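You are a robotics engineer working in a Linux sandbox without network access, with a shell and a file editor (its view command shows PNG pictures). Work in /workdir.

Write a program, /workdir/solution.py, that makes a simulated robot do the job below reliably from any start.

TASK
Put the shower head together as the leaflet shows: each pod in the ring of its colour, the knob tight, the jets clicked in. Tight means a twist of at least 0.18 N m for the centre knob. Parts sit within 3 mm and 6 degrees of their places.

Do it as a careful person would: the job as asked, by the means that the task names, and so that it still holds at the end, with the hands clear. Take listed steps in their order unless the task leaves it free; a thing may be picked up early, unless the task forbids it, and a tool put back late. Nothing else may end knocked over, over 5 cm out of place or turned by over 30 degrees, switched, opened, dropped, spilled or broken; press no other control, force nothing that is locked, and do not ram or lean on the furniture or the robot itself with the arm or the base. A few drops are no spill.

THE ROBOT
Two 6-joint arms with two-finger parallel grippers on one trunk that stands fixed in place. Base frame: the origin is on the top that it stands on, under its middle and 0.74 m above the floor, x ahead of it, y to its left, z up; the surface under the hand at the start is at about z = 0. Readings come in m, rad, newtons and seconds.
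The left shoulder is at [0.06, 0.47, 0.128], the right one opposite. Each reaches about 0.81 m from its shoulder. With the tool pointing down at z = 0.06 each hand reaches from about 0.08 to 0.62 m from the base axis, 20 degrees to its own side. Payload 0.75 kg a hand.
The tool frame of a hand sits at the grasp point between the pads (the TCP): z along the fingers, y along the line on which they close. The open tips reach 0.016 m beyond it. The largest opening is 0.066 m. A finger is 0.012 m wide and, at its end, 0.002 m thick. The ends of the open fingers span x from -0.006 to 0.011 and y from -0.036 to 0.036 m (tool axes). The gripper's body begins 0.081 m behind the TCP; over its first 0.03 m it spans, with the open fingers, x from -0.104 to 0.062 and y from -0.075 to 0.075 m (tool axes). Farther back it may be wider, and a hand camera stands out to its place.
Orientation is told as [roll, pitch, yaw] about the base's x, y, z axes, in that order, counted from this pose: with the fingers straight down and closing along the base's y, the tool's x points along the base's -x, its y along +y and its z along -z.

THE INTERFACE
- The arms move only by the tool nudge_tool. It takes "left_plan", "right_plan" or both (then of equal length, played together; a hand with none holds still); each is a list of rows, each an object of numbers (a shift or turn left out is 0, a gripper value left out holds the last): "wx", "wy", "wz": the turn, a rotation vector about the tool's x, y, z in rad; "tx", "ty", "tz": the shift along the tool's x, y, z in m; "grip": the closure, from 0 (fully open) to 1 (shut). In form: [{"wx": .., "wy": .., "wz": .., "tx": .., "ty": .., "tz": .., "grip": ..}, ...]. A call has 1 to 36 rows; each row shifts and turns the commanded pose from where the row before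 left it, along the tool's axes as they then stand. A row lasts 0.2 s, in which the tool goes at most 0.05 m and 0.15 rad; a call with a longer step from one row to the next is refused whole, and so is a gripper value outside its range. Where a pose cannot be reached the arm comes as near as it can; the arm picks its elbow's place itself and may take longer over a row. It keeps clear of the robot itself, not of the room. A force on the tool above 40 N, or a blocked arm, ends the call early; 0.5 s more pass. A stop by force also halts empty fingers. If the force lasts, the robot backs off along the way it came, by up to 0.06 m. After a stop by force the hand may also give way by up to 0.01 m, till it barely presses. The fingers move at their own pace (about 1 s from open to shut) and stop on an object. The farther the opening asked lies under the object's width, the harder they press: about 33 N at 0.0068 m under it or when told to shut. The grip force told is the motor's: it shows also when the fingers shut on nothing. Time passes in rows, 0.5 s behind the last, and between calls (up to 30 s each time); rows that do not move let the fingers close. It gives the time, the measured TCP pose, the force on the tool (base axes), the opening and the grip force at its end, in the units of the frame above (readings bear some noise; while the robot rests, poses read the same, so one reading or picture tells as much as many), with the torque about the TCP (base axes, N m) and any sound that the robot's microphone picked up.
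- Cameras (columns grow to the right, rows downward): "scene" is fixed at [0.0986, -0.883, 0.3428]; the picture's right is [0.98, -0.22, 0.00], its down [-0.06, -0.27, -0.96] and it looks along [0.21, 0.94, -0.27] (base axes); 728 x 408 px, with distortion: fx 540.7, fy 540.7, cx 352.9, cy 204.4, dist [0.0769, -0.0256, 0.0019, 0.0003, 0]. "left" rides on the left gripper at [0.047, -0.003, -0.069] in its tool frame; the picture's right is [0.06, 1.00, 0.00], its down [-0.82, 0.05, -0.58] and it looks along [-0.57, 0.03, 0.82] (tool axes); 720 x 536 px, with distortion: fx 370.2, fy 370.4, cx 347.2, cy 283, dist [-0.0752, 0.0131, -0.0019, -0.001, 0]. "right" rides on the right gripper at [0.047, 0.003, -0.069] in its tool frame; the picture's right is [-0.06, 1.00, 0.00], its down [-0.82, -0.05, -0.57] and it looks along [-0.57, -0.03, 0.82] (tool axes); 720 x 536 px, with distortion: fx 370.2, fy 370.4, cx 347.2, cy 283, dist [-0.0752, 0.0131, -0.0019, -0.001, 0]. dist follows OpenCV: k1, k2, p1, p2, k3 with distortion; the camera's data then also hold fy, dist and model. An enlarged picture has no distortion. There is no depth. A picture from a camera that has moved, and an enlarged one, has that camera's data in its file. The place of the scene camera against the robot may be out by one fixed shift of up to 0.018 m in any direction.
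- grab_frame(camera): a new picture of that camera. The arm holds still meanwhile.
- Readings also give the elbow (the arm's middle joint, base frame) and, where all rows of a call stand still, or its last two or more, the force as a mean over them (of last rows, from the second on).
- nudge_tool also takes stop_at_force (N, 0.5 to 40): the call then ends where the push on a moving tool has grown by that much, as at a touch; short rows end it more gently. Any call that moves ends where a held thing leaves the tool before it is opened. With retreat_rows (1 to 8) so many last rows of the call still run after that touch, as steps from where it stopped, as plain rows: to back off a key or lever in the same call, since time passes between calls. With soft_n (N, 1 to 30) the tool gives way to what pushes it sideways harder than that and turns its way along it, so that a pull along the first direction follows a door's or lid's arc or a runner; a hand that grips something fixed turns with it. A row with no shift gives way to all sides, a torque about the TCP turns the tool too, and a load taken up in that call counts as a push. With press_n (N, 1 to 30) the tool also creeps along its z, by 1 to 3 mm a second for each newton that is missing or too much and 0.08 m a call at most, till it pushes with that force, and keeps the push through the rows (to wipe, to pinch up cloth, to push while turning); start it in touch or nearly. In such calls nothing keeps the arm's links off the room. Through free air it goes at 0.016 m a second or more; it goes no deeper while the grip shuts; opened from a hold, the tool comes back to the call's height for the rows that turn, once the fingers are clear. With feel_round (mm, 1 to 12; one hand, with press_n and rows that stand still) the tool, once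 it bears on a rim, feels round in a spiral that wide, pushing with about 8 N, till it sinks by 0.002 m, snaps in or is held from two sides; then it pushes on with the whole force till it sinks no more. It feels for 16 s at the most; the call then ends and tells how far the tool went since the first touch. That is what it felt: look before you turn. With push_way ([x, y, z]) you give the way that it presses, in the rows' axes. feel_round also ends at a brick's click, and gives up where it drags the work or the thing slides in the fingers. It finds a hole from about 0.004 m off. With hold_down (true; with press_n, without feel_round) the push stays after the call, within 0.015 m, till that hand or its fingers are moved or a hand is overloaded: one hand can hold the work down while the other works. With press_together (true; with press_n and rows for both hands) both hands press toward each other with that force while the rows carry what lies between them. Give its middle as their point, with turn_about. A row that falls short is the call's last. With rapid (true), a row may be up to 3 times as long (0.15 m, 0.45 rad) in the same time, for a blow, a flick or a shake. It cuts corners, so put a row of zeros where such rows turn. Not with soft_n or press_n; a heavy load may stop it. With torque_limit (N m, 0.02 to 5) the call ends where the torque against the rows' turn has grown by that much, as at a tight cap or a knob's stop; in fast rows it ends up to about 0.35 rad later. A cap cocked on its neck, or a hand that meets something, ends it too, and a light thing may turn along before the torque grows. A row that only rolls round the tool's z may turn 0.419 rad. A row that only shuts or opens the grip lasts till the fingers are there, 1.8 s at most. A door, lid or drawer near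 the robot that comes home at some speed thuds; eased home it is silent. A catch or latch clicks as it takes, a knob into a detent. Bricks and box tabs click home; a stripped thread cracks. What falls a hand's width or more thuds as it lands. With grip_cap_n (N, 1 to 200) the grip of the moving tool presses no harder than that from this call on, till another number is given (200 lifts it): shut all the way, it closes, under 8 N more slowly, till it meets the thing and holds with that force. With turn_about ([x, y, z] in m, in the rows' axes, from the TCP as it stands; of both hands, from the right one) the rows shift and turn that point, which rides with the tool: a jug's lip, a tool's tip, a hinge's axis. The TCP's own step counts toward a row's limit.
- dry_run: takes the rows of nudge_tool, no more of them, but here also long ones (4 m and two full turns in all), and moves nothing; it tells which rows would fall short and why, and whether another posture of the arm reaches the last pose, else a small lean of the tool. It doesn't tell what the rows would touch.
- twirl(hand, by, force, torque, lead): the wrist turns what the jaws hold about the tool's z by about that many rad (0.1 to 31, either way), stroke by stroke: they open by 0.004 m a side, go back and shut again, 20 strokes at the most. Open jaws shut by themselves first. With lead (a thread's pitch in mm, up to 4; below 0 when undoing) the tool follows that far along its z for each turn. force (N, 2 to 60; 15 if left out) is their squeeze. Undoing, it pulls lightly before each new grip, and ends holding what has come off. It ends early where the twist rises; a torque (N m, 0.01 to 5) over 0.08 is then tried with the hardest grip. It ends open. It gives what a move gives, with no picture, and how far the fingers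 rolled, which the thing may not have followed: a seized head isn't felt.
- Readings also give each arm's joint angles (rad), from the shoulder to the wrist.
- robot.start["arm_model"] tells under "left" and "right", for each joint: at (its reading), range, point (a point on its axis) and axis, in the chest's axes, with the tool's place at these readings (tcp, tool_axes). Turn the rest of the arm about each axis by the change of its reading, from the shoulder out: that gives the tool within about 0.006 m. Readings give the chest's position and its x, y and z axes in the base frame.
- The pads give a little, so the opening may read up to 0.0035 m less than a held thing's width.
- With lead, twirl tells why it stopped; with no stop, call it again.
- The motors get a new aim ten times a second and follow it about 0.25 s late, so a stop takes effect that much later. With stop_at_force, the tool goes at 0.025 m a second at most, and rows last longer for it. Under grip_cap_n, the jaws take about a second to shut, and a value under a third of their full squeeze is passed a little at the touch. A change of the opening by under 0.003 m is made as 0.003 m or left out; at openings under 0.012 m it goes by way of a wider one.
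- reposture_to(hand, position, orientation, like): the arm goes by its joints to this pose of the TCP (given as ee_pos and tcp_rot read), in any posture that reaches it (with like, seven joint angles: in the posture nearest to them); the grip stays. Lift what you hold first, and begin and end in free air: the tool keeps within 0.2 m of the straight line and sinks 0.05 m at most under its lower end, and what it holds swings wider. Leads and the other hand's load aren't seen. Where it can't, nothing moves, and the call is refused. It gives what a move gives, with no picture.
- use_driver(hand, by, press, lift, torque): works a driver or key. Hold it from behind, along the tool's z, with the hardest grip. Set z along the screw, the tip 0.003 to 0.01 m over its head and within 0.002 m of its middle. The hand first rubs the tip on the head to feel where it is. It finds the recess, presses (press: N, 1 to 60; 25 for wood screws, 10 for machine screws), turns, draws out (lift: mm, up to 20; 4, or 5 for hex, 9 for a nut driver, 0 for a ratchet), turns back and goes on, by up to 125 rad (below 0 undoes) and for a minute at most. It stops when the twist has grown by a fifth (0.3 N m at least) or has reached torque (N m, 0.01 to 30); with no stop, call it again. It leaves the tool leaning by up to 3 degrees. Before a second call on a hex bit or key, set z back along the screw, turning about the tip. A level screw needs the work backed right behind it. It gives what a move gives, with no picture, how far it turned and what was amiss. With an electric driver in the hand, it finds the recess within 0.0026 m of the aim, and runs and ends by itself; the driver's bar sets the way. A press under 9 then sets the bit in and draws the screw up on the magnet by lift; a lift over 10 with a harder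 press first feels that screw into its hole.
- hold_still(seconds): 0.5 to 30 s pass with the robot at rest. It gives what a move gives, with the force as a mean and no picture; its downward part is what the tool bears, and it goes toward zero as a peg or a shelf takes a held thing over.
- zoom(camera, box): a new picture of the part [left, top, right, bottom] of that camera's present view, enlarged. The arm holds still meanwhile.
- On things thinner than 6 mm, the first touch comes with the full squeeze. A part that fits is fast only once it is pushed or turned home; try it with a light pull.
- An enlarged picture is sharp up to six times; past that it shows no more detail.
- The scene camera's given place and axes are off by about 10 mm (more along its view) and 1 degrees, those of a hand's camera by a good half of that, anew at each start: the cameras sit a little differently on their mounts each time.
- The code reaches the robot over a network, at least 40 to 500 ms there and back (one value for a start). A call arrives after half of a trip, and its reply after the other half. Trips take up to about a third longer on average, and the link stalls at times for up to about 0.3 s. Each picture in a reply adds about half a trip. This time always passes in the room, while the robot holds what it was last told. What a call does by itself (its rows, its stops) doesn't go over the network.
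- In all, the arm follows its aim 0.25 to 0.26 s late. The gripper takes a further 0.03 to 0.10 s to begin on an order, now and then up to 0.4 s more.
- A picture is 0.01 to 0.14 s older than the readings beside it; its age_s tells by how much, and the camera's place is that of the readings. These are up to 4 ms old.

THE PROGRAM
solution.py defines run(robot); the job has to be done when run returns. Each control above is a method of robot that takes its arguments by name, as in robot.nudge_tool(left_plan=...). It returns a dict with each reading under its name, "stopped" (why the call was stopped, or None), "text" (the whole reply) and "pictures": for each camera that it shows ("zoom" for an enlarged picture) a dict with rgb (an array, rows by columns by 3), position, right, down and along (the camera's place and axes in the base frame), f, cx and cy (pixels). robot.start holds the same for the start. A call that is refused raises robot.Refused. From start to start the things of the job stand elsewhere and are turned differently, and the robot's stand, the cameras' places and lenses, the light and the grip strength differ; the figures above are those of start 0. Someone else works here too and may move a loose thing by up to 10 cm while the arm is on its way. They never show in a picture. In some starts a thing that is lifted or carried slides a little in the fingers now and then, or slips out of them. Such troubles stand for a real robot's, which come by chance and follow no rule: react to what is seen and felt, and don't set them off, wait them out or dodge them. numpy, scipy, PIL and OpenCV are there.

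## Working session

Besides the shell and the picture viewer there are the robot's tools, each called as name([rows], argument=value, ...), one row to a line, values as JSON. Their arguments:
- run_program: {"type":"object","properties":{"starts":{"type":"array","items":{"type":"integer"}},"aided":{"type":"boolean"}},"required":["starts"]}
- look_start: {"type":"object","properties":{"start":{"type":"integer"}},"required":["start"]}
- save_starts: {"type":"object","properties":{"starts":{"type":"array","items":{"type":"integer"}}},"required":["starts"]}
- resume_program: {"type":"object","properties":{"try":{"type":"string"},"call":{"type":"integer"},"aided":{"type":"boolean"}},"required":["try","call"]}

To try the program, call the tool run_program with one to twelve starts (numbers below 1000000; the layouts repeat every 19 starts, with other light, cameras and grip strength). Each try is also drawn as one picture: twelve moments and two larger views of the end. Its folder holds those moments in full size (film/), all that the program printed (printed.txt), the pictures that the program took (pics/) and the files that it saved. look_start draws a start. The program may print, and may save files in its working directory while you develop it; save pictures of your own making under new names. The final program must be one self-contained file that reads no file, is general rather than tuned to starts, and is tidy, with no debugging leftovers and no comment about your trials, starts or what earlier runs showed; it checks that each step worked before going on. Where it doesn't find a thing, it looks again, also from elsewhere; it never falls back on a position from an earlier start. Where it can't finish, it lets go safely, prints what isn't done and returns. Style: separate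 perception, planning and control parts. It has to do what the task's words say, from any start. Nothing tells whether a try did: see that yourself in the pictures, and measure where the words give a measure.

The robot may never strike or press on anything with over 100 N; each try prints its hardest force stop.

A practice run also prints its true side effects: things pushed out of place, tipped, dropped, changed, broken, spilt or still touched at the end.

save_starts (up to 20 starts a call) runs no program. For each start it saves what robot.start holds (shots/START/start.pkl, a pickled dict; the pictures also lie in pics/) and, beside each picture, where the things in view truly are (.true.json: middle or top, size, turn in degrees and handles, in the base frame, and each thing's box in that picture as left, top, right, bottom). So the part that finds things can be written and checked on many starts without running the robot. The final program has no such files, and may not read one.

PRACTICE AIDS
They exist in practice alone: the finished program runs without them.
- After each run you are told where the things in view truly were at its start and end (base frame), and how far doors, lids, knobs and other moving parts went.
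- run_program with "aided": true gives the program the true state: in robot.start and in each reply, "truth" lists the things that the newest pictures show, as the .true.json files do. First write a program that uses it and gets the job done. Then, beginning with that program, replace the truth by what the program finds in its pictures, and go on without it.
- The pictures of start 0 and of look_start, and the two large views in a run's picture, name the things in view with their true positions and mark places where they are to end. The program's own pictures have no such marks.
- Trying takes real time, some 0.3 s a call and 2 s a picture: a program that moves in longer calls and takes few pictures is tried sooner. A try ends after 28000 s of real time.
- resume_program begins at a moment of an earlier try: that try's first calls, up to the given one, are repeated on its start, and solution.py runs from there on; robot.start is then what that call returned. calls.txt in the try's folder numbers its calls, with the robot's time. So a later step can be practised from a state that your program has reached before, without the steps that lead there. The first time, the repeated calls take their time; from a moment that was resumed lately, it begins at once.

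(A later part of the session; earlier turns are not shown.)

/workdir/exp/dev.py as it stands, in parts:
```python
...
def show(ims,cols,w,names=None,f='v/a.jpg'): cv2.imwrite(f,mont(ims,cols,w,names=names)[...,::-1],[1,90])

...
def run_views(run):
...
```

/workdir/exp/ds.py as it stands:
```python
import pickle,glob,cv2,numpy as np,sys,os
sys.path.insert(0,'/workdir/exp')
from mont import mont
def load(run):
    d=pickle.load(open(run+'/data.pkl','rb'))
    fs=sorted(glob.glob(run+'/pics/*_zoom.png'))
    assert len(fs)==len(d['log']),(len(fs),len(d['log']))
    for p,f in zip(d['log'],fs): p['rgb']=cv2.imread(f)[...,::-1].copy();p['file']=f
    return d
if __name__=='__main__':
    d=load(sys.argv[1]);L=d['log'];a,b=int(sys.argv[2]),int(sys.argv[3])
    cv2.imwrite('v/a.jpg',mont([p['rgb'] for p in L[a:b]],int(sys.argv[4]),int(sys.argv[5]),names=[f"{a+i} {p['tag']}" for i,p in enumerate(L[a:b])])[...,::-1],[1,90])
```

```bash
cd /workdir && sed -n 1,300p src/i_job.py
```

```text
# =============================================================================
# The job: getting to know the bench
# =============================================================================

FITTER, HELPER = "right", "left"
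SURVEY_LANES = {"right": (-0.06, -0.22, -0.38), "left": (0.04, 0.17, 0.31)}
SURVEY_STOPS = ((0.22, -0.1), (0.29, 0.0), (0.33, 0.3))
PARKED = {"right": pose((0.3, -0.42, 0.2), FINGERS_DOWN), "left": pose((0.3, 0.42, 0.2), FINGERS_DOWN)}


class Lost(Setback):
    """A part is not to be found."""


class Bench:
    """The two arms, and what they have seen of the things before them.

    `wanted` counts the parts of each kind that are still to be fitted, and `stock` lists where they are
    thought to lie, the likeliest first.
    """

    def __init__(self, robot):
        self.arms = {side: Arm(robot, side) for side in (HELPER, FITTER)}
        self.linkages = {side: arm.linkage for side, arm in self.arms.items()}
        self.parked = set()
        self.board, self.bowl, self.doubt, self.rings = None, None, 0.0, {}
        self.wanted = {kind: 1 for kind in (FLOW_LIMITER, MINERAL_POD, CARBON_POD, CLAY_POD, CHANNEL, MASSAGE_ROTOR, SPRAY, CENTRE_KNOB)}
        self.wanted[JET_NOZZLE] = 4
        self.stock, self.fitted = {}, []
        self.surveys = 0

    @property
    def work(self):
        """The shower head as far as it is built, and the fixtures round it."""
        return Scene(self.board, self.bowl, self.fitted, self.doubt)

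    @property
    def hub(self):
        return carry(self.bowl.frame, UP * 48 * MM)

    @property
    def covers(self):
        return [self.bowl, *self.fitted]

    @property
    def scene(self):
        return self.work.having(*(body for kind, bodies in self.stock.items() for body in bodies[:self.wanted[kind]]))

    def travel(self, arm, tool, gap=None, rest=3):
        """Take one hand to a pose by a free way, the other being parked first."""
        for other in self.arms.values():
            if other is not arm:
                self.park(other)
        self.parked.discard(arm.side)
        self.move(arm, tool, gap, rest)

    def move(self, arm, tool, gap=None, rest=3):
        if not arm.aim_known:
            arm.fix_aim()
        corners = [np.clip(arm.linkage.joints(tool), Linkage.LOW, Linkage.HIGH)]
        try:
            if self.bowl:
                carried = [hand_points(arm.gap), surface_points(arm.held) if arm.held else hand_points(arm.gap if gap is None else gap)]
                corners = plan_route(arm.linkage, self.scene, arm.joints, corners[0], np.vstack(carried))
            arm.follow(corners, gap=gap, rest=rest)
        except Setback:
            arm.rise(LIFT)
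            raise

    def park(self, arm):
        if arm.side not in self.parked:
            self.move(arm, PARKED[arm.side], rest=0)
            self.parked.add(arm.side)

    def view_from(self, arm, spot, point, radius, rest=4):
        self.travel(arm, spot.tool, WIDE_OPEN, rest=rest)
        return arm.look(point, radius)

    def survey(self):
        """Pictures of the whole table; each time from slightly other places."""
        views, aside = [], (0, 0.04, -0.04)[self.surveys % 3]
        self.surveys += 1
        for arm in self.arms.values():
            for k, y in enumerate(SURVEY_LANES[arm.side]):
                for x, lean in SURVEY_STOPS[::1 - 2 * (k % 2)]:
                    self.travel(arm, pose((x, y + aside, 0.2), tool_axes(-6 * aside, lean)), WIDE_OPEN)
                    views.append(arm.look())
        return views

    def sight(self, arm, shape, near, count, distances, leans):
        """Views of a plate or the bowl from many postures, each with the pose that it alone shows."""
        sightings = []
        for spot in varied_viewpoints(viewpoints(arm.calibration, self.scene, near, distances, leans), count):
            view = self.view_from(arm, spot, near, 0.07, rest=7)
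            sightings.append(Sighting(shape, view, near, 0.04))
        log("sight", arm.side, np.array([s.body.score for s in sightings]), len(in_accord(sightings)))  #DBG
        sightings = in_accord(sightings)
        if len(sightings) < 0.65 * count:
            raise Setback("the pictures for the calibration do not agree")
        return sightings

    def calibrate(self, views):
        """Learn each arm's errors on the plate nearer to it and on the bowl, and with that where the bowl stands."""
        places = {kind.shape: first_sight(kind, views) for kind in (BODY, SPRAY, CHANNEL)}
        plates = [(shape, place) for shape, place in places.items() if place is not None and shape is not BOWL]
        if not plates or places[BOWL] is None:
            raise Setback("the bowl or the plates are not to be seen")
        self.assume_bowl(pose((*places[BOWL][:2], BOARD_TOP)), 0.03)
        sightings = []
        for side, count, distances, leans in ((FITTER, 6, (0.16, 0.2), (-0.2, 0, 0.2, 0.4)), (HELPER, 4, (0.2, 0.24), (0.2, 0.4, 0.6))):
            arm = self.arms[side]
            shape, place = min(plates, key=lambda plate: apart(plate[1], arm.linkage.shoulder))
            own = self.sight(arm, shape, place, 8, (0.17, 0.23), (-0.3, 0, 0.3))
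            adjust(own)
            if side == FITTER:
                self.refind_bowl([view for view in views if view.calibration is arm.calibration])
            sightings += own + self.sight(arm, BOWL, self.bowl.middle, count, distances, leans)
            bodies, misfits = adjust(sightings)
            self.assume_bowl(bodies[BOWL].frame, 0.015)
            log("adjust", misfits / MM, self.bowl.frame[:3, 3] / MM, tilt(self.bowl.frame) / DEG, heading(self.bowl.frame[:3, 0]) / DEG, "\n  ", arm.calibration.errors / np.r_[[DEG] * 6, [MM] * 3, [DEG] * 3])  #DBG
            if misfits.max() > 1.2 * MM:
                raise Setback("the calibration does not fit its pictures")
        self.doubt = 0.0
        self.rings = ring_centres(self.bowl, [sighting.view for sighting in sightings if sighting.shape is BOWL])

    def assume_bowl(self, frame, doubt):
        self.board, self.bowl, self.doubt = frame, Body(BOWL, frame), doubt

    def refind_bowl(self, views):
        for view in views:
            view.update()
        self.assume_bowl(pose((*rough_fit(BODY, views, self.bowl.middle, 0.045).middle[:2], BOARD_TOP)), 0.015)

    def take_stock(self, views):
        for view in views:
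            view.update()
            self.work.blot_out(view)
        self.stock = take_stock({kind: count for kind, count in self.wanted.items() if count}, views, self.work.footing)
        log_stock(self)  #DBG

    def get_bearings(self):
        for attempts_left in (2, 1, 0):
            try:
                views = self.survey()
                self.calibrate(views)
                return self.take_stock(views)
            except Setback as trouble:
                log("SETBACK bearings", trouble)  #DBG
                if not attempts_left:
                    raise

    def close_ups(self, arm, point, scene, body=None, leans=(0.05, 0.25, 0.45, 0.65)):
        """Viewpoints for a close look at a point, each with the share of a body that is hidden from there."""
        choices = (viewpoints(arm.calibration, scene, point, (0.17,), leans)
                   or viewpoints(arm.calibration, scene, point, (0.22, 0.27), leans))
        for spot in choices if body else ():
            spot.hidden = self.work.hidden_share(body, spot.eye)
        return choices

    def add_view(self, arm, views, choices, body, facing=np.zeros(3)):
        spot = next_viewpoint(choices, arm.joints, [unit(body.middle - view.eye) for view in views], facing)
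        views.append(self.view_from(arm, spot, body.middle, body.shape.girth + 0.022))

    def credible(self, kind, body, views):
        """Whether a fit shows a loose part of this kind."""
        return (body.score > 0.43 and conviction(kind, body, views) > 0.36 and self.work.footing(body) > 0.5
                and all(np.linalg.norm(body.middle - other.middle) > 8 * MM for other in self.fitted if other.shape is body.shape))

    def nearer_arm(self, body):
        return min(self.arms.values(), key=lambda arm: apart(arm.linkage.shoulder, body.middle) - 0.15 * (arm.side == FITTER))

    def inspect(self, arm, kind, guess):
        """The part at a place where one is guessed to lie, as close views show it; None if it is not there."""
        choices, views = self.close_ups(arm, guess.middle, self.scene.without(guess), guess), []
        if not choices:
            return None
        for _ in range(3 if len(kind.shape.key) else 2):
            self.add_view(arm, views, choices, guess)
        body = fit_anyhow(kind.shape, views, guess.middle, 0.016, kind.tilts, self.covers)
        if 20 * DEG < tilt(body.frame) < 160 * DEG and body.score > 0.35:
            self.add_view(arm, views, choices, body, facing=body.axis)
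            body = fit_anyhow(kind.shape, views, body.middle, 0.005, kind.tilts, self.covers)
        log_fit("inspect " + arm.side, kind, body, colour_match(kind, body, views), "bear %.1f" % (self.work.clearance(surface_points(body)) / MM))  #DBG
        return body if self.credible(kind, body, views) else None

    def search_bowl(self, kind):
        """Put a part that lies in the bowl, or on what is fitted in it, first in the stock."""
        arm, views = self.arms[FITTER], []
        choices = self.close_ups(arm, self.hub, self.scene, leans=(-0.25, 0, 0.25))
        for _ in range(3):
            self.add_view(arm, views, choices, self.bowl)
        guesses = [self.work.let_fall(Body(kind.shape, self.bowl.frame @ pose((*spot, 0.08)))) for spot in [(0, 0), *circle(0.03, 8)]]
        fits = [fit_anyhow(kind.shape, views, guess.middle, 0.014, kind.tilts, self.covers) for guess in guesses]
        fits = [body for body in fits if self.credible(kind, body, views)]
        log("search bowl", [(round(body.score, 2), body.middle / MM) for body in fits])  #DBG
        self.stock[kind][:0] = sorted(fits, key=lambda body: -body.score)[:1]

    def search_table(self, kind):
        self.take_stock(self.survey())

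    def find(self, kind):
        """A part of this kind that is not yet fitted, and the arm that saw it.

        It is put first in the stock.  A missing one is searched for.
        """
        searches = [self.search_table, self.search_bowl, self.search_table, self.search_table]
        while searches or self.stock[kind]:
            if searches and len(self.stock[kind]) < self.wanted[kind]:
                searches.pop(0)(kind)
                continue
            arm = self.nearer_arm(self.stock[kind][0])
            body = self.inspect(arm, kind, self.stock[kind][0])
            if body:
                self.stock[kind] = [body, *self.stock[kind][1:self.wanted[kind]]]
                return body, arm
            del self.stock[kind][0]
        raise Lost("it is nowhere to be seen")

    def note_fitted(self, kind, seat, seen):
        """Once the spray plate hides the bowl, all else is placed by where that plate is seen."""
        del self.stock[kind][0]
        self.wanted[kind] -= 1
        self.fitted.append(seat)
        if kind is SPRAY:
            self.shift_work(seen.frame @ inverse(seat.frame))

    def shift_work(self, move):
        for part in self.covers:
            part.frame = move @ part.frame

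    def look_over_work(self, body):
        """Two views of the bowl that show a body in it.  The bowl is not fixed, so they also tell anew where it stands."""
        arm, views = self.arms[FITTER], []
        choices = self.close_ups(arm, self.hub, self.scene, body)
        for _ in range(2):
            self.add_view(arm, views, choices, self.bowl)
        mark = next((part for part in self.fitted if part.shape is SPRAY_PLATE), self.bowl)
        self.shift_work(align_on(mark, views, [part for part in (*self.fitted, body) if part is not mark]))
        return views


# =============================================================================
# The job: handling the parts
# =============================================================================

PINCH = np.array([PAD_MIDDLE, 0, 13 * MM])
ROCKING = ((2.5 * MM, 1.5 * DEG), (3.5 * MM, 2.5 * DEG), (4.5 * MM, 3.5 * DEG))


def centred(held):
    """A held part as the pads will have set it: between them, and square to them."""
    axis = held.axis * (0, 1, 0) if abs(held.axis[1]) > 0.7 else held.axis * (1, 0, 1)
    axes = turn(np.cross(held.axis, unit(axis))) @ held.frame[:3, :3]
    return body_at(held.shape, held.middle * (1, 0, 1), axes)


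class Handler:
    """Takes one part with one arm, and sets it down somewhere."""

    def __init__(self, bench, kind, errand):
        self.bench, self.kind, self.errand = bench, kind, errand
        self.arm, self.part = bench.arms[errand.side], bench.stock[kind][0]
        self.headroom = max(LIFT, bench.scene.rise_from_bowl(self.part))

    def holding(self):
        return self.arm.held is not None and -5 * MM < self.arm.gap - self.errand.width < 2 * MM

    def pick_up(self):
        bench, arm, part, errand = self.bench, self.arm, self.part, self.errand
        bench.travel(arm, shifted(errand.grasp, UP * self.headroom), errand.opening)
        view = arm.look(part.middle, part.shape.girth + 0.01)
        seen = best_shifts([part], [view], shift_grid(4 * MM, 0.2 * MM), 0.3 * MM, ALL_EDGES, bench.covers)[0]
        closer = refine(seen, [view], (0.7, 0.5, 0.3), ALL_EDGES, bench.covers)
        log("  hover", "%.2f %.2f" % (seen.score, agreement(closer, [view], ALL_EDGES, bench.covers)), (seen.middle - part.middle) / MM, (closer.middle - seen.middle) / MM)  #DBG
        if seen.score < 0.3 and (agreement(closer, [view], ALL_EDGES, bench.covers) < 0.5 or apart(closer.middle, seen.middle) > 2 * MM):
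            raise Setback("it is no longer where it was")
        arm.close_in(shifted(errand.grasp, seen.middle - part.middle), PINCH)
        arm.set_gap(0)
        arm.held = centred(Body(part.shape, inverse(arm.tool) @ seen.frame))
        del bench.stock[self.kind][0]
        log("  gap %.1f %.1f" % (arm.gap / MM, errand.width / MM), arm.reading("gripper_force"), arm.miss(errand.grasp, PINCH) / MM)  #DBG
        if not self.holding():
            raise Setback("the fingers missed it")
        arm.rise(self.headroom)

    def look_in_hand(self):
        """See anew how the part sits in the fingers; returns how far it has moved in them."""
        arm, before = self.arm, self.arm.held
        if not self.holding():
            raise Setback("it slipped out of the fingers")
        seen = fit_in_hand(before, arm.look(carry(arm.tool, before.middle), before.shape.girth + 0.012))
        log("  in hand %.2f" % seen.score, before.middle / MM, "->", seen.middle / MM, "axis", before.axis / DEG, "->", seen.axis / DEG)  #DBG
        if seen.score > (0.5 if np.linalg.norm(seen.middle - before.middle) < 0.7 * MM else 0.62):
            arm.held = seen
        return np.linalg.norm(arm.held.frame[:3, 3] - before.frame[:3, 3])

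    def bring_over(self, place):
        """Bring the part to a stop just over a place's gate.  Returns the pose at which to let it go."""
```

```bash
cd /workdir && sed -n 300,600p src/i_job.py
```

```text
        """Bring the part to a stop just over a place's gate.  Returns the pose at which to let it go."""
        arm, release = self.arm, None
        for _ in range(6):
            nearest = None if release is None else place.release_pose(release, arm.held)
            if nearest is None or np.linalg.norm(turn_vector(nearest[:3, :3] @ release[:3, :3].T)) > 4 * DEG:
                release = plan_release(arm.linkage, self.bench.scene, arm.tool, arm.held, self.errand.width, place)
                self.bench.travel(arm, shifted(release, UP * place.approach))
                self.look_in_hand()
                continue
            release = nearest
            arm.line_up(shifted(release, UP * (place.gate + 4 * MM)), arm.held.frame[:3, 3], place.tolerance)
            if self.look_in_hand() < place.tolerance:
                return release
        raise Setback("it does not sit still in the fingers")

    def lower(self, release, place):
        """Let the part down into its place, rocking it where it catches.  Returns whether it got there."""
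        arm, foot = self.arm, self.arm.held.frame[:3, 3]
        rockings = list(ROCKING) if place.gate else []

        def height():
            return arm.miss(release, foot)[2]

        while height() > place.slack or not place.gate and height() > MM:
            before = height()
            arm.sink(min(8 * MM, before + 1.5 * MM))
            log("   sunk", arm.miss(release, foot) / MM, arm.reading("force"))  #DBG
            if place.slack < height() < before - 4 * MM:
                continue
            arm.push(foot, 5 if place.gate else 1)
            caught = height()
            log("   pushed", arm.miss(release, foot) / MM, arm.reading("force"))  #DBG
            while rockings and height() > max(place.slack, caught - 1.5 * MM):
                arm.rock(foot, 3, *rockings.pop(0))
                log("   rocked", arm.miss(release, foot) / MM, arm.reading("force"))  #DBG
            if height() < place.slack or height() > min(caught, before - 2.5 * MM) - 1.5 * MM:
                break
            arm.catch_up(foot)
        return height() < place.slack

    def set_down(self, place):
        for _ in range(3):
            release = self.bring_over(place)
            if self.lower(release, place):
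                return self.let_go(place.approach)
            self.arm.glide(shifted(release, UP * place.approach))
            self.look_in_hand()
        raise Setback("it would not go down")

    def let_go(self, lift):
        """Open the fingers and lift them clear; the part goes back on the stock."""
        arm = self.arm
        arm.relax()
        if arm.held:
            self.bench.stock[self.kind].insert(0, self.bench.work.let_fall(Body(arm.held.shape, arm.tool @ arm.held.frame)))
            arm.held = None
        arm.set_gap(max(self.errand.width + LETTING_GO, arm.gap))
        arm.rise(lift)

    def back_out(self):
        """After a setback: get clear, and put what is still held back where it lay."""
        arm, grasp = self.arm, self.errand.grasp
        if self.holding():
            arm.rise(max(10 * MM, self.bench.scene.rise_from_bowl(Body(arm.held.shape, arm.tool @ arm.held.frame))))
            self.bench.travel(arm, shifted(grasp, UP * self.headroom))
            arm.come_down(shifted(grasp, UP * 8 * MM))
            arm.sink(max(arm.miss(grasp, PINCH)[2], MM))
        self.let_go(self.headroom)


# =============================================================================
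# The job: making seated parts fast
# =============================================================================

STROKE = 5.2
MOST_STROKES = 16
SNUG_TWIST = 0.08
TIGHT_TWIST = 0.32  # the 0.18 N m asked for, the wrist's own friction, and a margin
PRESS_FORCES = (6, 10, 14, 18, 22, 26, 30)


def spin_down(arm):
    """Turn the held knob through one stroke.  Returns whether it came down on its seat."""
    with suppress(Stopped):
        arm.roll(STROKE, 0.25, torque_limit=SNUG_TWIST)
        return False
    return True


def wrench(arm):
    """Turn the held knob on in small steps.  Returns whether it came to resist with the full twist."""
    twists = [0.0]
    for _ in range(24):
        arm.roll(0.05, rest=4)
        twists.append(arm.reading("moment")[2])
        if np.mean(twists[-2:]) > TIGHT_TWIST:
            log("   wrench", twists)  #DBG
            return True
    log("   wrench failed", twists)  #DBG
    return False


def tighten(bench, seat, knob):
    """Screw the knob down, stroke by stroke, till the wrist meets the twist that it needs."""
    arm, width, snug = bench.arms[FITTER], 2 * KNOB.radius, False
    grasp = plan_turning_grasp(arm.linkage, seat, -STROKE / 2)
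    first_grasp, middle = shifted(grasp, UP * (knob.middle - seat.middle)[2] / 2), shifted(grasp, -UP * 3 * MM)
    bench.travel(arm, shifted(first_grasp, UP * LIFT), width + 2 * LETTING_GO)
    try:
        arm.close_in(first_grasp, PINCH)
        for _ in range(MOST_STROKES):
            arm.set_gap(0)
            if abs(arm.gap - width) > 3.5 * MM:
                raise Setback("the fingers missed the knob")
            arm.float_about(middle)
            log("   stroke", arm.miss(grasp, PINCH) / MM, arm.reading("force"), "gap %.1f" % (arm.gap / MM))  #DBG
            if snug and wrench(arm):
                return True
            snug = not snug and spin_down(arm)
            log("      end", arm.miss(grasp, PINCH) / MM, arm.reading("force"), arm.reading("moment"), "roll %.2f" % arm.joints[5])  #DBG
            if snug:
                arm.float_about(middle)
            arm.set_gap(width + LETTING_GO)
            arm.roll(-STROKE / 2 - arm.joints[5])
            middle = shifted(middle, -0.5 * arm.miss(shifted(grasp, -UP * MM), PINCH))
        raise Setback("the knob does not come tight")
    finally:
        arm.set_gap(width + LETTING_GO)
        arm.rise(LIFT)


def click_in(bench, seat, jet):
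    """Press on a jet with the shut fingertips, harder and harder.  Returns whether it was heard to snap in."""
    arm = bench.arms[FITTER]
    if arm.heard("snap"):
        return True
    tool, tip = plan_press(arm.linkage, bench.scene.without(bench.stock[JET_NOZZLE][0]), seat)
    bench.travel(arm, shifted(tool, UP * LIFT), 0.0)
    arm.line_up(shifted(tool, UP * 6 * MM), tip, MM)
    with suppress(Stopped):
        arm.sink(arm.miss(tool, tip)[2])
        for force in PRESS_FORCES:
            arm.push(tip, force)
            log("   press", force, arm.miss(tool, tip) / MM, arm.reading("force"), "slant %.0f" % (180 - tilt(tool) / DEG))  #DBG
            if arm.heard("snap"):
                break
    arm.relax()
    arm.rise(LIFT)
    return arm.heard("snap")


# =============================================================================
# The job: the leaflet's steps
# =============================================================================

@dataclass(frozen=True)
class Step:
    """A part, its seat, and how it is made fast.  Heights are in the bowl's frame, in mm; see Place for their meaning."""

    kind: Kind
    height: float
    gate: float
    approach: float
    slack: float = 1.7
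    proud: float = 2.0
    centre: tuple = (0, 0)
    fasten: object = None

    def seat(self, bowl):
        shape = self.kind.shape
        return Place(Body(shape, bowl.frame @ pose((*self.centre, self.height * MM))), (self.approach - self.height) * MM,
                     (self.gate - self.height) * MM, self.slack * MM, self.proud * MM, 0.75 * MM, keyed=len(shape.key) > 0)


def leaflet_steps(rings):
    return [*(Step(kind, 6, gate=12, approach=47, slack=4, centre=tuple(centre)) for kind, centre in rings.items()),
            Step(CHANNEL, 22, gate=52, approach=76),
            Step(MASSAGE_ROTOR, 26, gate=38, approach=76),
            Step(SPRAY, 39, gate=52, approach=76),
            Step(CENTRE_KNOB, 53, gate=64, approach=76, slack=8, proud=8, fasten=tighten),
            *(Step(JET_NOZZLE, 39, gate=43, approach=62, slack=2.6, proud=2.8, centre=tuple(centre), fasten=click_in)
              for centre in circle(JET_CIRCLE, 4, 0.5))]


class Fitter:
    """Carries out the steps."""

    ATTEMPTS = 14

    def __init__(self, bench):
        self.bench, self.handler = bench, None

    def check_seat(self, step):
        """The part of a step as pictures show it in its seat, and how far it stands above it."""
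        bench = self.bench
        views = bench.look_over_work(step.seat(bench.bowl).body)
        seat = step.seat(bench.bowl)
        shifts = shift_grid(1.2 * MM, 0.3 * MM, np.arange(0, seat.proud + MM, 0.5 * MM))
        guess = best_shifts([seat.body], views, shifts, 0.3 * MM, ALL_EDGES if seat.keyed else OUTLINE, bench.covers)[0]
        body = finish_fit(guess, views, bench.covers, key_known=True)
        log_fit("seat check", step.kind, body, colour_match(step.kind, body, views))  #DBG
        log("   off seat", carry(inverse(seat.body.frame), body.frame[:3, 3]) / MM, "%.2f" % (tilt(inverse(seat.body.frame) @ body.frame) / DEG))  #DBG
        if not (body.score > 0.38 and conviction(step.kind, body, views) > 0.3 and seat.holds(body)):
            raise Setback("it is not seen in its seat")
        return body, (body.middle - seat.body.middle)[2]

    def run_errand(self, step, directly, relays):
        """Take the step's part one move toward its seat.  Returns whether it is thought to be there.

        The arm that is to take the part looks at it for itself, since the two arms do not see quite alike.
        """
        def plan_for(part):
            return plan_errand(bench.linkages, FITTER, bench.scene.without(part), part, seat if directly else None, relays)

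        bench = self.bench
        bench.arms[FITTER].sounds.clear()
        (part, seen_by), seat = bench.find(step.kind), step.seat(bench.bowl)
        if seat.holds(part):
            return True
        errand = plan_for(part)
        if errand.side != seen_by.side:
            part = bench.stock[step.kind][0] = bench.inspect(bench.arms[errand.side], step.kind, part) or part
            errand = plan_for(part)
        log_errand(errand, part, seat)  #DBG
        self.handler = Handler(bench, step.kind, errand)
        self.handler.pick_up()
        self.handler.set_down(errand.place)
        self.handler = None
        return errand.place is seat

    def finish(self, step):
        """Check a part that is thought to be in its seat, and make it fast."""
        bench = self.bench
        body, _ = self.check_seat(step)
        if step.fasten:
            checkpoint(bench, bench.arms[FITTER].robot, "fasten")  #DBG
            felt = step.fasten(bench, step.seat(bench.bowl).body, body)
            body, proud = self.check_seat(step)
            if proud > (1.4 * MM if felt else 0.75 * MM):
                raise Setback("it is not fast")
        bench.note_fitted(step.kind, step.seat(bench.bowl).body, body)

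    def clear_up(self):
        if self.handler:
            self.handler.back_out()
            self.handler = None

    def fit(self, step):
        """Carry out a step.  After two setbacks in a row the part is first set down elsewhere."""
        setbacks = relays = 0
        for attempts_left in reversed(range(self.ATTEMPTS)):
            try:
                self.clear_up()
                if self.run_errand(step, setbacks < 2, relays):
                    return self.finish(step)
                setbacks, relays = 0, relays + 1
            except Setback as trouble:
                log("SETBACK", trouble)  #DBG
                setbacks += 1
                if isinstance(trouble, Lost) or not attempts_left:
                    raise
        raise Setback("it could not be brought to its seat")

    def withdraw(self):
        """Put down what is held, and take both hands clear."""
        for _ in range(3):
            with suppress(Setback):
                self.clear_up()
                for arm in self.bench.arms.values():
                    self.bench.park(arm)


def run(robot):
    bench = Bench(robot)
    fitter = Fitter(bench)
    try:
        if not bench.stock:  #DBG
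            bench.get_bearings()  #DEDENT
        for step in leaflet_steps(bench.rings)[len(bench.fitted):]:
            checkpoint(bench, robot, step.kind.name)  #DBG
            fitter.fit(step)
        print("The shower head is put together.")
    except (Setback, robot.Refused) as trouble:
        missing = ", ".join(f"{count} x {kind.name}" for kind, count in bench.wanted.items() if count)
        print(f"Given up, since {trouble}.  Not fitted: {missing}.")
    finally:
        fitter.withdraw()
```

```bash
cd /workdir && cat exp/dev.py exp/u11.py exp/dbg.py exp/experiment.py; cat > exp/w1.py <<'E'
exec(open('/workdir/exp/dev.py').read())
g=run_views('runs/019_start33')
show([g(k).rgb for k in (133,134,135,136,137,138)],3,520,[str(k) for k in (133,134,135,136,137,138)])
E
python exp/w1.py
```

```text
import sys,glob,time,pickle,os
sys.path.insert(0,'/workdir/exp')
for _f in sorted(glob.glob('/workdir/src/[a-z]_*.py')): exec(compile(open(_f).read(),_f,'exec'))
exec(open('/workdir/exp/dbg.py').read())
from ds import load,mont
np.set_printoptions(precision=2,suppress=True,linewidth=200)
RUNS=['runs/006_start14']+['runs/007_start%d'%k for k in(0,1,2,3,5,9,11,13,15,16)]
def cals(d):
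    return {h:Calibration(Linkage(d['start']['arm_model'][h],np.array(d['start']['chest position'])),d['mount'][h]) for h in('left','right')}
def views(d,C,tag,side=None):
    out=[]
    for p in d['log']:
        if p['tag']==tag and side in(None,p['side']):
            v=View(p,C[p['side']],p['gap']);v.p=p;v.rgb=p['rgb'];out.append(v)
    return out
def truth(p,name,near=None):
    t=[t for t in p['truth'] if t['name']==name]
    if not t: return None
    return t[0] if near is None else min(t,key=lambda t:apart(t['centre'],near))
def draw(view,bodies,k=1,mask=True,**which):
    im=cv2.resize(view.rgb,None,fx=k,fy=k,interpolation=cv2.INTER_CUBIC)
    if mask:
        c,_=cv2.findContours(cv2.resize(view.open,None,fx=k,fy=k,interpolation=0),cv2.RETR_LIST,cv2.CHAIN_APPROX_SIMPLE);cv2.drawContours(im,c,-1,(255,0,255),1)
    for b in bodies:
        m=match(b,view,0.3*MM,**which)
        for (u,v),w in zip((view.project(carry(b.frame,m.points))+.5)*k-.5,m.worth):
            cv2.circle(im,(int(u*16),int(v*16)),20,(0,255,0) if w>0.4 else (255,0,0),-1,cv2.LINE_AA,4)
    return im
def show(ims,cols,w,names=None,f='v/a.jpg'): cv2.imwrite(f,mont(ims,cols,w,names=names)[...,::-1],[1,90])

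def calibrated(r):
    d=load(r);C=cals(d);o=pickle.load(open('/workdir/exp/cals.pkl','rb'))[r]
    for h in C: C[h].errors=o['err'][h]
    d['off']=carry(o['plates']['spray plate'],SPRAY_PLATE.middle)-truth(d['log'][12],'spray plate')['centre'];d['plates']=o['plates']
    return d,C
def run_views(run):
    st=pickle.load(open(run+'/start.pkl','rb'));P=[]
    with open(run+'/views.pkl','rb') as f:
        while True:
            try: P.append(pickle.load(f))
            except EOFError: break
    fs=sorted(glob.glob(run+'/pics/*_zoom.png'),key=lambda f:int(os.path.basename(f).split('_')[0]))
    L={h:Linkage(st['arm_model'][h],np.array(st['chest position'])) for h in('left','right')};C={}
    def get(k,shared=False):
        """picture number as logged (p26 -> 26)"""
        p=P[k-1];p['rgb']=cv2.imread(fs[k-1])[...,::-1].copy()
        c=C.get(p['side']) if shared else None
        if c is None:
            c=Calibration(L[p['side']],p['mount']);c.errors=p['errors'].copy()
            if shared: C[p['side']]=c
        v=View(p,c,p['gap']);v.p=p;v.rgb=p['rgb'];return v
    get.n=len(P);get.files=len(fs);get.P=P;get.L=L
    return get
"""replay the seat checks of a run: u11.py RUN starts"""
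exec(open('/workdir/exp/dev.py').read())
import sys,io
class R: _n=0
DBG['robot']=R()
for s in map(int,sys.argv[2:]):
    run=f'runs/{int(sys.argv[1]):03d}_start{s}';g=run_views(run);txt=open(run+'/printed.txt').read()
    states=sorted(int(re.findall(r'state(\d+)',f)[0]) for f in glob.glob(run+'/state*.pkl'))
    for n,k,old,tr,off in re.findall(r'\[(\d+) p(\d+)\] seat check .* score (\S+) .*truth off (.*)\n.*off seat (.*)',txt):
        n,k=int(n),int(k)
        b=_U(open(f'{run}/state{max([x for x in states if x<n])}.pkl','rb')).load()
        step=leaflet_steps(b.rings)[len(b.fitted)];V=[g(k-1),g(k)];it=iter(V)
        b.close_ups=lambda *a,**k:None;b.add_view=lambda arm,views,*a:views.append(next(it))
        L=[];log=lambda *a:L.append(' '.join(map(str,a)));log_fit=lambda tag,kind,body,c:L.append('%s %.2f'%(kind.name,body.score))
        try: Fitter(b).check_seat(step)
        except Setback: L.append('FAIL')
        t=truth(V[1].p,NAMES.get(step.kind.name,step.kind.name),step.seat(b.bowl).body.middle)
        print(s,k,re.sub(' +',' ',' '.join(L).replace('-0. ','').replace(' 0. ','')+' || old %s %s z %s'%(old,off,t and t['centre'][2])),flush=True)


# ---- debugging aids
import pickle, time, os
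np.set_printoptions(precision=2, suppress=True, linewidth=220)
DBG = {"truth": [], "pics": 0, "off": np.zeros(3), "t0": time.time(), "views": []}
NAMES = {"white pod": "mineral bead pod", "black pod": "carbon bead pod", "brown pod": "clay bead pod", "rotor": "massage rotor", "jet": "jet nozzle"}
def log(*a):
    print("[%d p%d]" % (getattr(DBG.get("robot"), "_n", 0), DBG["pics"]), *a, flush=True)
def saw(reply, arm):
    DBG["pics"] += 1
    for t in reply.get("truth") or []:
        if "centre" in t:
            DBG["truth"] = [u for u in DBG["truth"] if u["name"] != t["name"] or (t["name"] == "jet nozzle" and apart(u["centre"], t["centre"]) > 0.008)] + [t]
    p = {k: v for k, v in reply["pictures"]["zoom"].items() if k != "rgb"}
    p.update(n=DBG["robot"]._n, side=arm.side, gap=arm.gap, errors=arm.calibration.errors.copy(), mount=arm.calibration.given_mount, truth=reply.get("truth"))
    with open("views.pkl", "ab") as f: pickle.dump(p, f)
def true_of(kind, body):
    ts = [t for t in DBG["truth"] if t["name"] == NAMES.get(kind.name, kind.name)]
    if not ts: return ""
    t = min(ts, key=lambda t: apart(t["centre"], body.middle))
    return "| truth off %s tilt %s" % ((body.middle - t["centre"]) / MM, t.get("tilt"))
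def log_reply(arm):
    extra = [l[:230] for l in arm.reply['text'].split('\n') if not l.startswith(('left_', 'right_', 'chest', 'clock', 'right joints', 'left joints', 'stops so'))]
    if extra: log('  >>', extra)
def log_fit(tag, kind, body, colour, more=''):
    log(tag, kind.name, "score %.2f col %.2f" % (body.score, colour), body.middle / MM, "tilt %.1f" % (tilt(body.frame) / DEG), true_of(kind, body), more)
def log_stock(bench):
    for kind, bodies in bench.stock.items():
        ts = [t for t in DBG["truth"] if t["name"] == NAMES.get(kind.name, kind.name)]
        log("stock", kind.name, " ".join("%.2f%s(%d,%d)" % (b.score, "*" if any(apart(t["centre"], b.middle) < 0.012 for t in ts) else "", *(b.middle[:2] / MM)) for b in bodies))
def log_errand(e, part, seat):
    log("errand", e.side, "SEAT" if e.place is seat else "to %s tilt %d" % (e.place.body.middle / MM, tilt(e.place.body.frame) / DEG), "merit %.1f" % e.merit, "open %.0f" % (e.opening / MM), "psi %.0f slant %.0f" % (np.arccos(np.clip(-e.grasp[:3, 2] @ part.axis, -1, 1)) / DEG, 180 - tilt(e.grasp) / DEG), "t=%.0f" % (time.time() - DBG["t0"]))
class _P(pickle.Pickler):
    def persistent_id(self, o):
        if o is DBG["robot"]: return "robot"
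        if isinstance(o, (Shape, Kind)): return next(k for k, v in globals().items() if v is o)
        if isinstance(o, type) and globals().get(o.__name__) is o: return o.__name__
class _U(pickle.Unpickler):
    def load(self):
        b = super().load()
        if not hasattr(b, "board"): b.board = b.bowl.frame.copy()
        return b
    def persistent_load(self, k): return DBG["robot"] if k == "robot" else globals()[k]
def checkpoint(bench, robot, tag):
    log("=====", tag, "t=%.0f clock=%s" % (time.time() - DBG["t0"], bench.arms["right"].reply.get("clock")))
    with open("state%d.pkl" % robot._n, "wb") as f: _P(f).dump(bench)
def restore(bench, robot):
    DBG["robot"] = robot
    return bench
def make_bench(robot):
    DBG["robot"] = robot
    if RESUME:
        import io
        b = _U(io.BytesIO(RESUME)).load()
        for a in b.arms.values(): a.held = getattr(a, 'held', None); a.sounds = []
        return b
    with open("start.pkl", "wb") as f: pickle.dump({k: v for k, v in robot.start.items() if k != "pictures"}, f)
    return Bench(robot)
```

View /workdir/v/a.jpg

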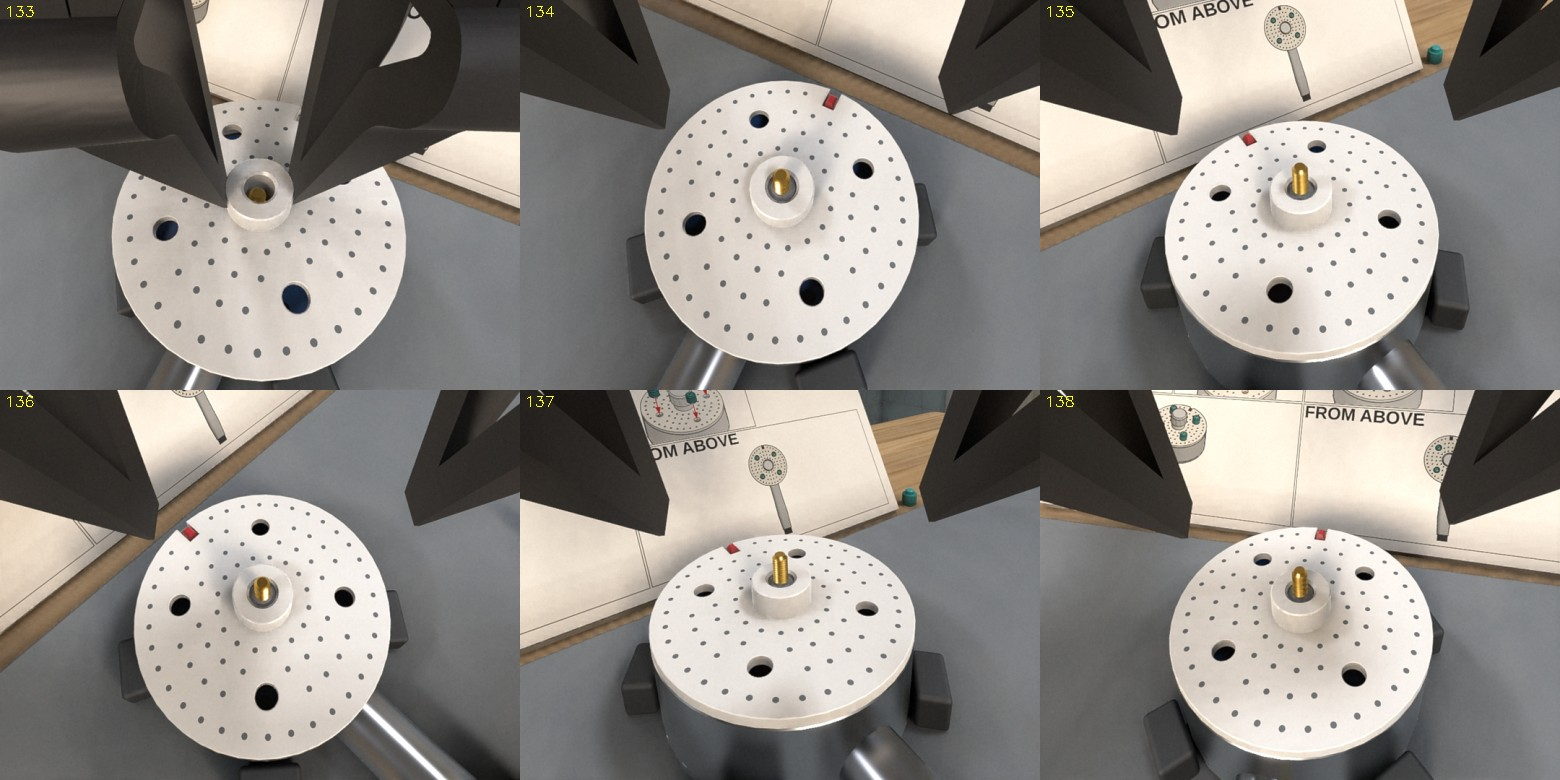

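```bash
cd /workdir && cat src/c_sight.py
```

```text
# =============================================================================
# Perception: pictures
# =============================================================================

class Calibration:
    """How an arm truly stands against its readings: joint offsets, then the camera's shift and turn."""

    SPREAD = np.r_[np.full(6, 2 * DEG), np.full(3, 6 * MM), np.full(3, 0.5 * DEG)]

    def __init__(self, linkage, mount):
        self.linkage, self.given_mount = linkage, mount
        self.errors = np.zeros(12)

    @property
    def offsets(self):
        return self.errors[:6]

    @property
    def mount(self):
        return pose(self.given_mount[:3, 3] + self.errors[6:9], turn(self.errors[9:]) @ self.given_mount[:3, :3])

    def tool(self, joints):
        return self.linkage.forward(joints + self.offsets)

    def camera(self, joints):
        return self.tool(joints) @ self.mount


def given_camera(picture):
    axes = np.array([picture["right"], picture["down"], picture["along"]]).T
    return pose(picture["position"], Rotation.from_matrix(axes).as_matrix())


def finger_corners(gap):
    """The corners of each finger in the tool frame."""
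    one = np.array([(x, gap / 2 + y, z) for z, xs, ys in ((0.016, (-0.0023, 0.0083), (0, 0.0015)),
                                                         (-0.06, (-0.025, 0.0265), (0.005, 0.030)))
                    for x in xs for y in ys])
    return one, one * (1, -1, 1)


class View:
    """An enlarged picture of a hand camera, with the arm's joint readings."""

    DIRECTIONS = 12
    FAINT = 0.012
    TONES = np.array([[0.3, 0.5, 0.2], [1.2, -1.2, 0.0], [0.5, 0.5, -1.0]], np.float32)

    def __init__(self, picture, calibration, gap):
        self.calibration, self.gap = calibration, gap
        self.joints = calibration.linkage.joints(given_camera(picture) @ inverse(calibration.given_mount))
        self.focal, self.centre = picture["f"], np.array([picture["cx"], picture["cy"]])
        tones = cv2.transform(np.log(picture["rgb"].astype(np.float32) + 20), self.TONES)
        self.tones = cv2.GaussianBlur(tones, (0, 0), 1.0)
        self.layers = {}
        self.update()
        self.open = np.ones(tones.shape[:2], np.uint8)
        for corners in finger_corners(gap):
            self.blot_out(carry(self.tool, corners))
        self.open = cv2.erode(self.open, np.ones((3, 3), np.uint8), iterations=int(self.focal / 120), borderValue=1)
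        self.open[[0, -1]] = self.open[:, [0, -1]] = 0

    def update(self):
        """Take up the calibration as it now stands."""
        self.tool = self.calibration.tool(self.joints)
        self.camera = self.tool @ self.calibration.mount

    @property
    def eye(self):
        return self.camera[:3, 3]

    def blot_out(self, points):
        """Leave out what lies within the outline of these points."""
        if ((points - self.eye) @ self.camera[:3, 2]).min() > 0:
            cv2.fillConvexPoly(self.open, cv2.convexHull(self.project(points).astype(np.int32)), 0)

    def cropped(self, point, radius):
        """The part of the picture round a point."""
        reach = int(radius * self.scale(point))
        corner = np.clip(self.project(point).astype(int) - reach, 0, np.array(self.open.shape[::-1]) - 8)
        window = np.s_[corner[1]:corner[1] + 2 * reach, corner[0]:corner[0] + 2 * reach]
        part = copy.copy(self)
        vars(part).pop("edge_pixels", None)
        part.centre, part.layers = self.centre - corner, {}
        part.tones, part.open = self.tones[window].copy(), np.pad(self.open[window][1:-1, 1:-1], 1)
        return part

    def project(self, points):
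        local = (points - self.eye) @ self.camera[:3, :3]
        return self.focal * local[..., :2] / np.maximum(local[..., 2:], MM) + self.centre

    def rays(self, pixels):
        flat = (pixels - self.centre) / self.focal
        return unit(np.concatenate([flat, np.ones_like(flat[..., :1])], axis=-1) @ self.camera[:3, :3].T)

    def on_level(self, pixels, height):
        rays = self.rays(pixels)
        return self.eye + rays * (height - self.eye[2]) / np.minimum(rays[..., 2:], -1e-3)

    def scale(self, point):
        """Pixels to the metre at a point."""
        return self.focal / max((point - self.eye) @ self.camera[:3, 2], MM)

    def at(self, image, pixels):
        columns, rows = np.clip(np.round(pixels), 0, np.array(image.shape[1::-1]) - 1).astype(int).T
        return image[rows.T, columns.T]

    def shows(self, points):
        return self.at(self.open, self.project(points)) > 0

    def trace(self, edges):
        """Where edges fall in the picture, and their normals there."""
        pixels = self.project(edges.points)
        along = unit(self.project(edges.points + edges.tangents * 0.1 * MM) - pixels)
        return pixels, along[:, ::-1] * (1, -1)

    def clearness(self, slope):
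        """How surely a slope of tone is an edge, from 0 to 1."""
        return slope**2 / (slope**2 + self.FAINT**2)

    def direction(self, normals):
        return np.round(np.arctan2(normals[:, 1], normals[:, 0]) / np.pi * self.DIRECTIONS).astype(int) % self.DIRECTIONS

    @cached_property
    def edge_pixels(self):
        """The pixels on edges, as rows, columns, directions across the edge, and clearness."""
        across, down = (cv2.Sobel(self.tones, cv2.CV_32F, *order, scale=1 / 8) for order in ((1, 0), (0, 1)))
        a, b = (across**2 - down**2).sum(axis=2), 2 * (across * down).sum(axis=2)
        slope, angle = np.hypot(a, b) ** 0.5, np.arctan2(b, a) / 2
        rows, columns = np.indices(slope.shape, np.float32)
        sides = [cv2.remap(slope, columns + k * np.cos(angle), rows + k * np.sin(angle), cv2.INTER_LINEAR) for k in (-1, 1)]
        rows, columns = np.nonzero((slope >= np.maximum(*sides)) & (slope > self.FAINT / 2) & (self.open > 0))
        return rows, columns, angle[rows, columns], self.clearness(slope[rows, columns])

    def edge_layers(self, cell):
        """For each direction, a map of the picture's edges in cells of so many pixels."""
        if cell not in self.layers:
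            rows, columns, angles, strength = self.edge_pixels
            layers = np.zeros((self.DIRECTIONS, *(np.array(self.open.shape) // cell + 1)), np.float32)
            for k, layer in enumerate(layers):
                aligned = np.exp(-(wrap(angles - k * np.pi / self.DIRECTIONS, np.pi) / (16 * DEG)) ** 2)
                np.maximum.at(layer, (rows // cell, columns // cell), strength * aligned)
                layer[:] = np.minimum(2 * cv2.GaussianBlur(layer, (0, 0), 0.8), 1)
                layer -= cv2.blur(layer, (11, 11)) / 2
            self.layers[cell] = layers
        return self.layers[cell]

    def votes(self, edges, cell, reach):
        """How well the edges match when shifted by up to `reach` cells each way."""
        layers = self.edge_layers(cell)
        pixels, normals = self.trace(edges)
        total = np.zeros((2 * reach + 1, 2 * reach + 1), np.float32)
        for k, (column, row) in zip(self.direction(normals), ((pixels + 0.5) // cell - reach).astype(int)):
            window = layers[k, max(row, 0):max(row + len(total), 0), max(column, 0):max(column + len(total), 0)]
            top, left = max(-row, 0), max(-column, 0)
            total[top:top + window.shape[0], left:left + window.shape[1]] += window
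        return total

    def nearest_edges(self, pixels, normals, spread):
        """For each pixel, the way along its normal to the likeliest edge, and that edge's worth."""
        reach = int(2.5 * spread) + 3
        steps = np.arange(-reach, reach + 1)
        line = pixels[:, None] + normals[:, None] * steps[:, None]
        aside = 1.2 * normals[:, None, ::-1] * (1, -1)
        left, middle, right = (cv2.remap(self.tones, (line + k * aside).astype(np.float32), None, cv2.INTER_LINEAR,
                                         borderMode=cv2.BORDER_REPLICATE) for k in (-1, 0, 1))
        profile = (left + middle + right) / 3
        slope = np.linalg.norm(profile[:, 2:] - profile[:, :-2], axis=2) / 2
        crosswise = np.linalg.norm(left - right, axis=2)[:, 2:-2] / 2.4
        before, peak, after = slope[:, :-2], slope[:, 1:-1], slope[:, 2:]
        ways = steps[2:-2] + np.clip((after - before) / (2 * (2 * peak - before - after) + 1e-9), -0.5, 0.5)
        worth = (peak >= np.maximum(before, after)) * self.clearness(np.maximum(peak - 1.5 * crosswise, 0))
        worth *= np.exp(-(ways / spread) ** 2 / 2)
        best = np.arange(len(pixels)), worth.argmax(axis=1)
        return ways[best], worth[best]


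# =============================================================================
# Perception: fitting a shape to pictures
# =============================================================================

OUTLINE, MARKS, KEY = ("outline",), ("marks",), ("key",)
ALL_EDGES = OUTLINE + MARKS + KEY


@dataclass
class Body:
    """A shape at a pose."""

    shape: Shape
    frame: np.ndarray
    score: float = 0.0

    @property
    def middle(self):
        return carry(self.frame, self.shape.middle)

    @property
    def axis(self):
        return self.frame[:3, 2]

    def moved(self, change):
        """Shifted by change[:3] and turned about its middle by change[3:]."""
        axes = turn(change[3:]) @ self.frame[:3, :3]
        return body_at(self.shape, self.middle + change[:3], axes)

    def hides(self, points, eye):
        back = inverse(self.frame)
        return self.shape.hides(carry(back, points), carry(back, eye))

    def spun(self, angle):
        return Body(self.shape, self.frame @ pose(axes=turn(UP * angle)))

    def edges(self, view, kinds, covers=()):
        """The edges of these kinds, in the shape's frame, that the view should show."""
        eye = carry(inverse(self.frame), view.eye)
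        edges = sum((self.shape.outline(eye) if kind == "outline" else getattr(self.shape, kind) for kind in kinds), NO_EDGES)
        points = carry(self.frame, edges.points)
        seen = view.shows(points) & ~self.shape.hides(edges.points, eye)
        for cover in covers:
            seen &= ~cover.hides(points, view.eye)
        return edges[seen]


def body_at(shape, middle, axes=np.eye(3)):
    return Body(shape, pose(middle - axes @ shape.middle, axes))


@dataclass
class Matches:
    """Points of a shape, each paired with an edge line in one view."""

    view: View
    points: np.ndarray
    pixels: np.ndarray
    normals: np.ndarray
    worth: np.ndarray

    def misses(self, frame):
        """The weighted distances from the lines, in metres at the body."""
        gaps = ((self.view.project(carry(frame, self.points)) - self.pixels) * self.normals).sum(axis=1)
        return gaps * np.sqrt(self.worth) / self.view.scale(frame[:3, 3])


def match(body, view, spread, kinds=ALL_EDGES, covers=()):
    edges = body.edges(view, kinds, covers)
    pixels, normals = view.trace(edges.carried(body.frame))
    ways, worth = np.zeros((2, len(edges)))
    if len(edges):
        ways, worth = view.nearest_edges(pixels, normals, max(spread * view.scale(body.middle), 0.8))
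    return Matches(view, edges.points, pixels + ways[:, None] * normals, normals, worth)


def edge_worth(body, views, kinds=ALL_EDGES, covers=()):
    """How well the views bear out each of a body's edge points, from 0 to 1."""
    return np.concatenate([match(body, view, 0.3 * MM, kinds, covers).worth for view in views])


def agreement(body, views, kinds=ALL_EDGES, covers=()):
    worth = edge_worth(body, views, kinds, covers)
    return worth.sum() / (len(worth) + 10)


def refine(body, views, spreads, kinds=ALL_EDGES, covers=(), tilting=True):
    """Draw a body onto the edges near it, looking as far as `spreads` says (mm) in each round."""
    units = np.r_[np.ones(3), np.full(3, 1 / body.shape.radius)]
    free = np.array([True, True, True, tilting, tilting, True])
    for spread in spreads:
        matches = [match(body, view, spread * MM, kinds, covers) for view in views]

        def misses(change):
            frame = body.moved(change * units).frame
            return np.concatenate([found.misses(frame) for found in matches])

        now = misses(np.zeros(6))
        slopes = np.array([(misses(step * 1e-5) - now) / 1e-5 for step in np.eye(6)[free]])
        change = np.zeros(6)
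        change[free] = -np.linalg.solve(slopes @ slopes.T + 0.02 * np.eye(free.sum()), slopes @ now)
        moved = body.moved(np.clip(change, -5 * spread * MM, 5 * spread * MM) * units)
        if kinds == OUTLINE:
            moved = body_at(body.shape, moved.middle, turn(np.cross(body.axis, moved.axis)) @ body.frame[:3, :3])
        body = moved
    return body


def best_shifts(bodies, views, shifts, cell, kinds=OUTLINE, covers=()):
    """Each body (they share one middle) moved by the shift that matches best; the best of them first."""
    middle = bodies[0].middle
    sizes = [max(int(round(cell * view.scale(middle))), 1) for view in views]
    moves = [np.round((view.project(middle + shifts) - view.project(middle)) / size).astype(int)
             for view, size in zip(views, sizes)]
    results = []
    for body in bodies:
        total, count = np.zeros(len(shifts)), 10
        for view, size, cells in zip(views, sizes, moves):
            edges = body.edges(view, kinds, covers).carried(body.frame)
            reach = min(np.abs(cells).max(), 150)
            total += view.at(view.votes(edges, size, reach), cells + reach)
            count += len(edges)
        results.append(Body(body.shape, shifted(body.frame, shifts[total.argmax()]), total.max() / count))
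    return sorted(results, key=lambda body: -body.score)


def spun_to_marks(body, views, covers=()):
    """The body turned about its axis to where its marks match best."""
    shape = body.shape
    if not shape.period:
        return body
    cell = shape.step / 6
    spins = np.arange(-shape.period / 2, shape.period / 2, cell / np.hypot(*shape.marks.points[:, :2].T).max())
    total = np.zeros(len(spins))
    for view in views:
        size = max(int(round(cell * view.scale(body.middle))), 1)
        layers = view.edge_layers(size)
        for k, spin in enumerate(spins):
            pixels, normals = view.trace(shape.marks.carried(body.spun(spin).frame))
            columns, rows = np.clip((pixels + 0.5) // size, 0, np.array(layers.shape[:0:-1]) - 1).astype(int).T
            total[k] += layers[view.direction(normals), rows, columns].sum()
    return body.spun(spins[total.argmax()])


def spun_to_key(body, views):
    """Of the turns that keep the marks in place, the one where the key shows."""
    if not len(body.shape.key):
        return body
    choices = [body.spun(spin) for spin in np.arange(0, 2 * np.pi - 0.01, body.shape.period)]
    return max(choices, key=lambda choice: edge_worth(choice, views, KEY).sum())


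def finish_fit(body, views, covers=(), tilting=True, key_known=False):
    """From a rough pose to a fine one: the outline first, then the marks and the key."""
    coarse = max(body.shape.radius / MM / 17, 1.0)
    body = refine(body, views, coarse * np.array([1, 0.7, 0.7, 0.5, 0.3, 0.3]), OUTLINE, covers, tilting)
    body = refine(spun_to_marks(body, views), views, (0.6, 0.5, 0.3, 0.3), OUTLINE + MARKS, covers, tilting)
    body = refine(body if key_known else spun_to_key(body, views), views, (0.2, 0.2), ALL_EDGES, covers, tilting)
    body.score = agreement(body, views, ALL_EDGES, covers)
    return body


def shift_grid(reach, step, heights=(0.0,)):
    level = np.arange(-round(reach / step), round(reach / step) + 1) * step
    return np.stack(np.meshgrid(level, level, heights), axis=-1).reshape(-1, 3)


def attitudes(tilts):
    """Axes spread evenly round the vertical at each of these tilts (degrees)."""
    return [axes_along(np.r_[way, np.cos(slant * DEG)]) for slant in tilts
            for way in circle(np.sin(slant * DEG), max(int(14 * np.sin(slant * DEG) + 2), 1) if slant % 180 else 1)]


def fit_anyhow(shape, views, near, reach, tilts, covers=()):
    """The best fit of a shape within reach of a point, lying at any of these tilts."""
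    cell = max(shape.radius / 20, 0.6 * MM)
    shifts = shift_grid(reach, cell, np.arange(-0.012, 0.0121, cell))
    guesses = best_shifts([body_at(shape, near, axes) for axes in attitudes(tilts)], views, shifts, cell, covers=covers)
    fits = [finish_fit(guess, views, covers) for guess in guesses[:4]]
    best = max(fits, key=lambda body: evidence(body, views, covers))
    if 180 in tilts:
        flipped = finish_fit(best.moved(np.r_[0, 0, 0, best.frame[:3, 0] * np.pi]), views, covers)
        best = max(best, flipped, key=lambda body: evidence(body, views, covers))
    return best


def evidence(body, views, covers=()):
    """Edges that are there speak for a pose, and those that are missing against it."""
    return (edge_worth(body, views, ALL_EDGES, covers) - 0.3).sum()
```

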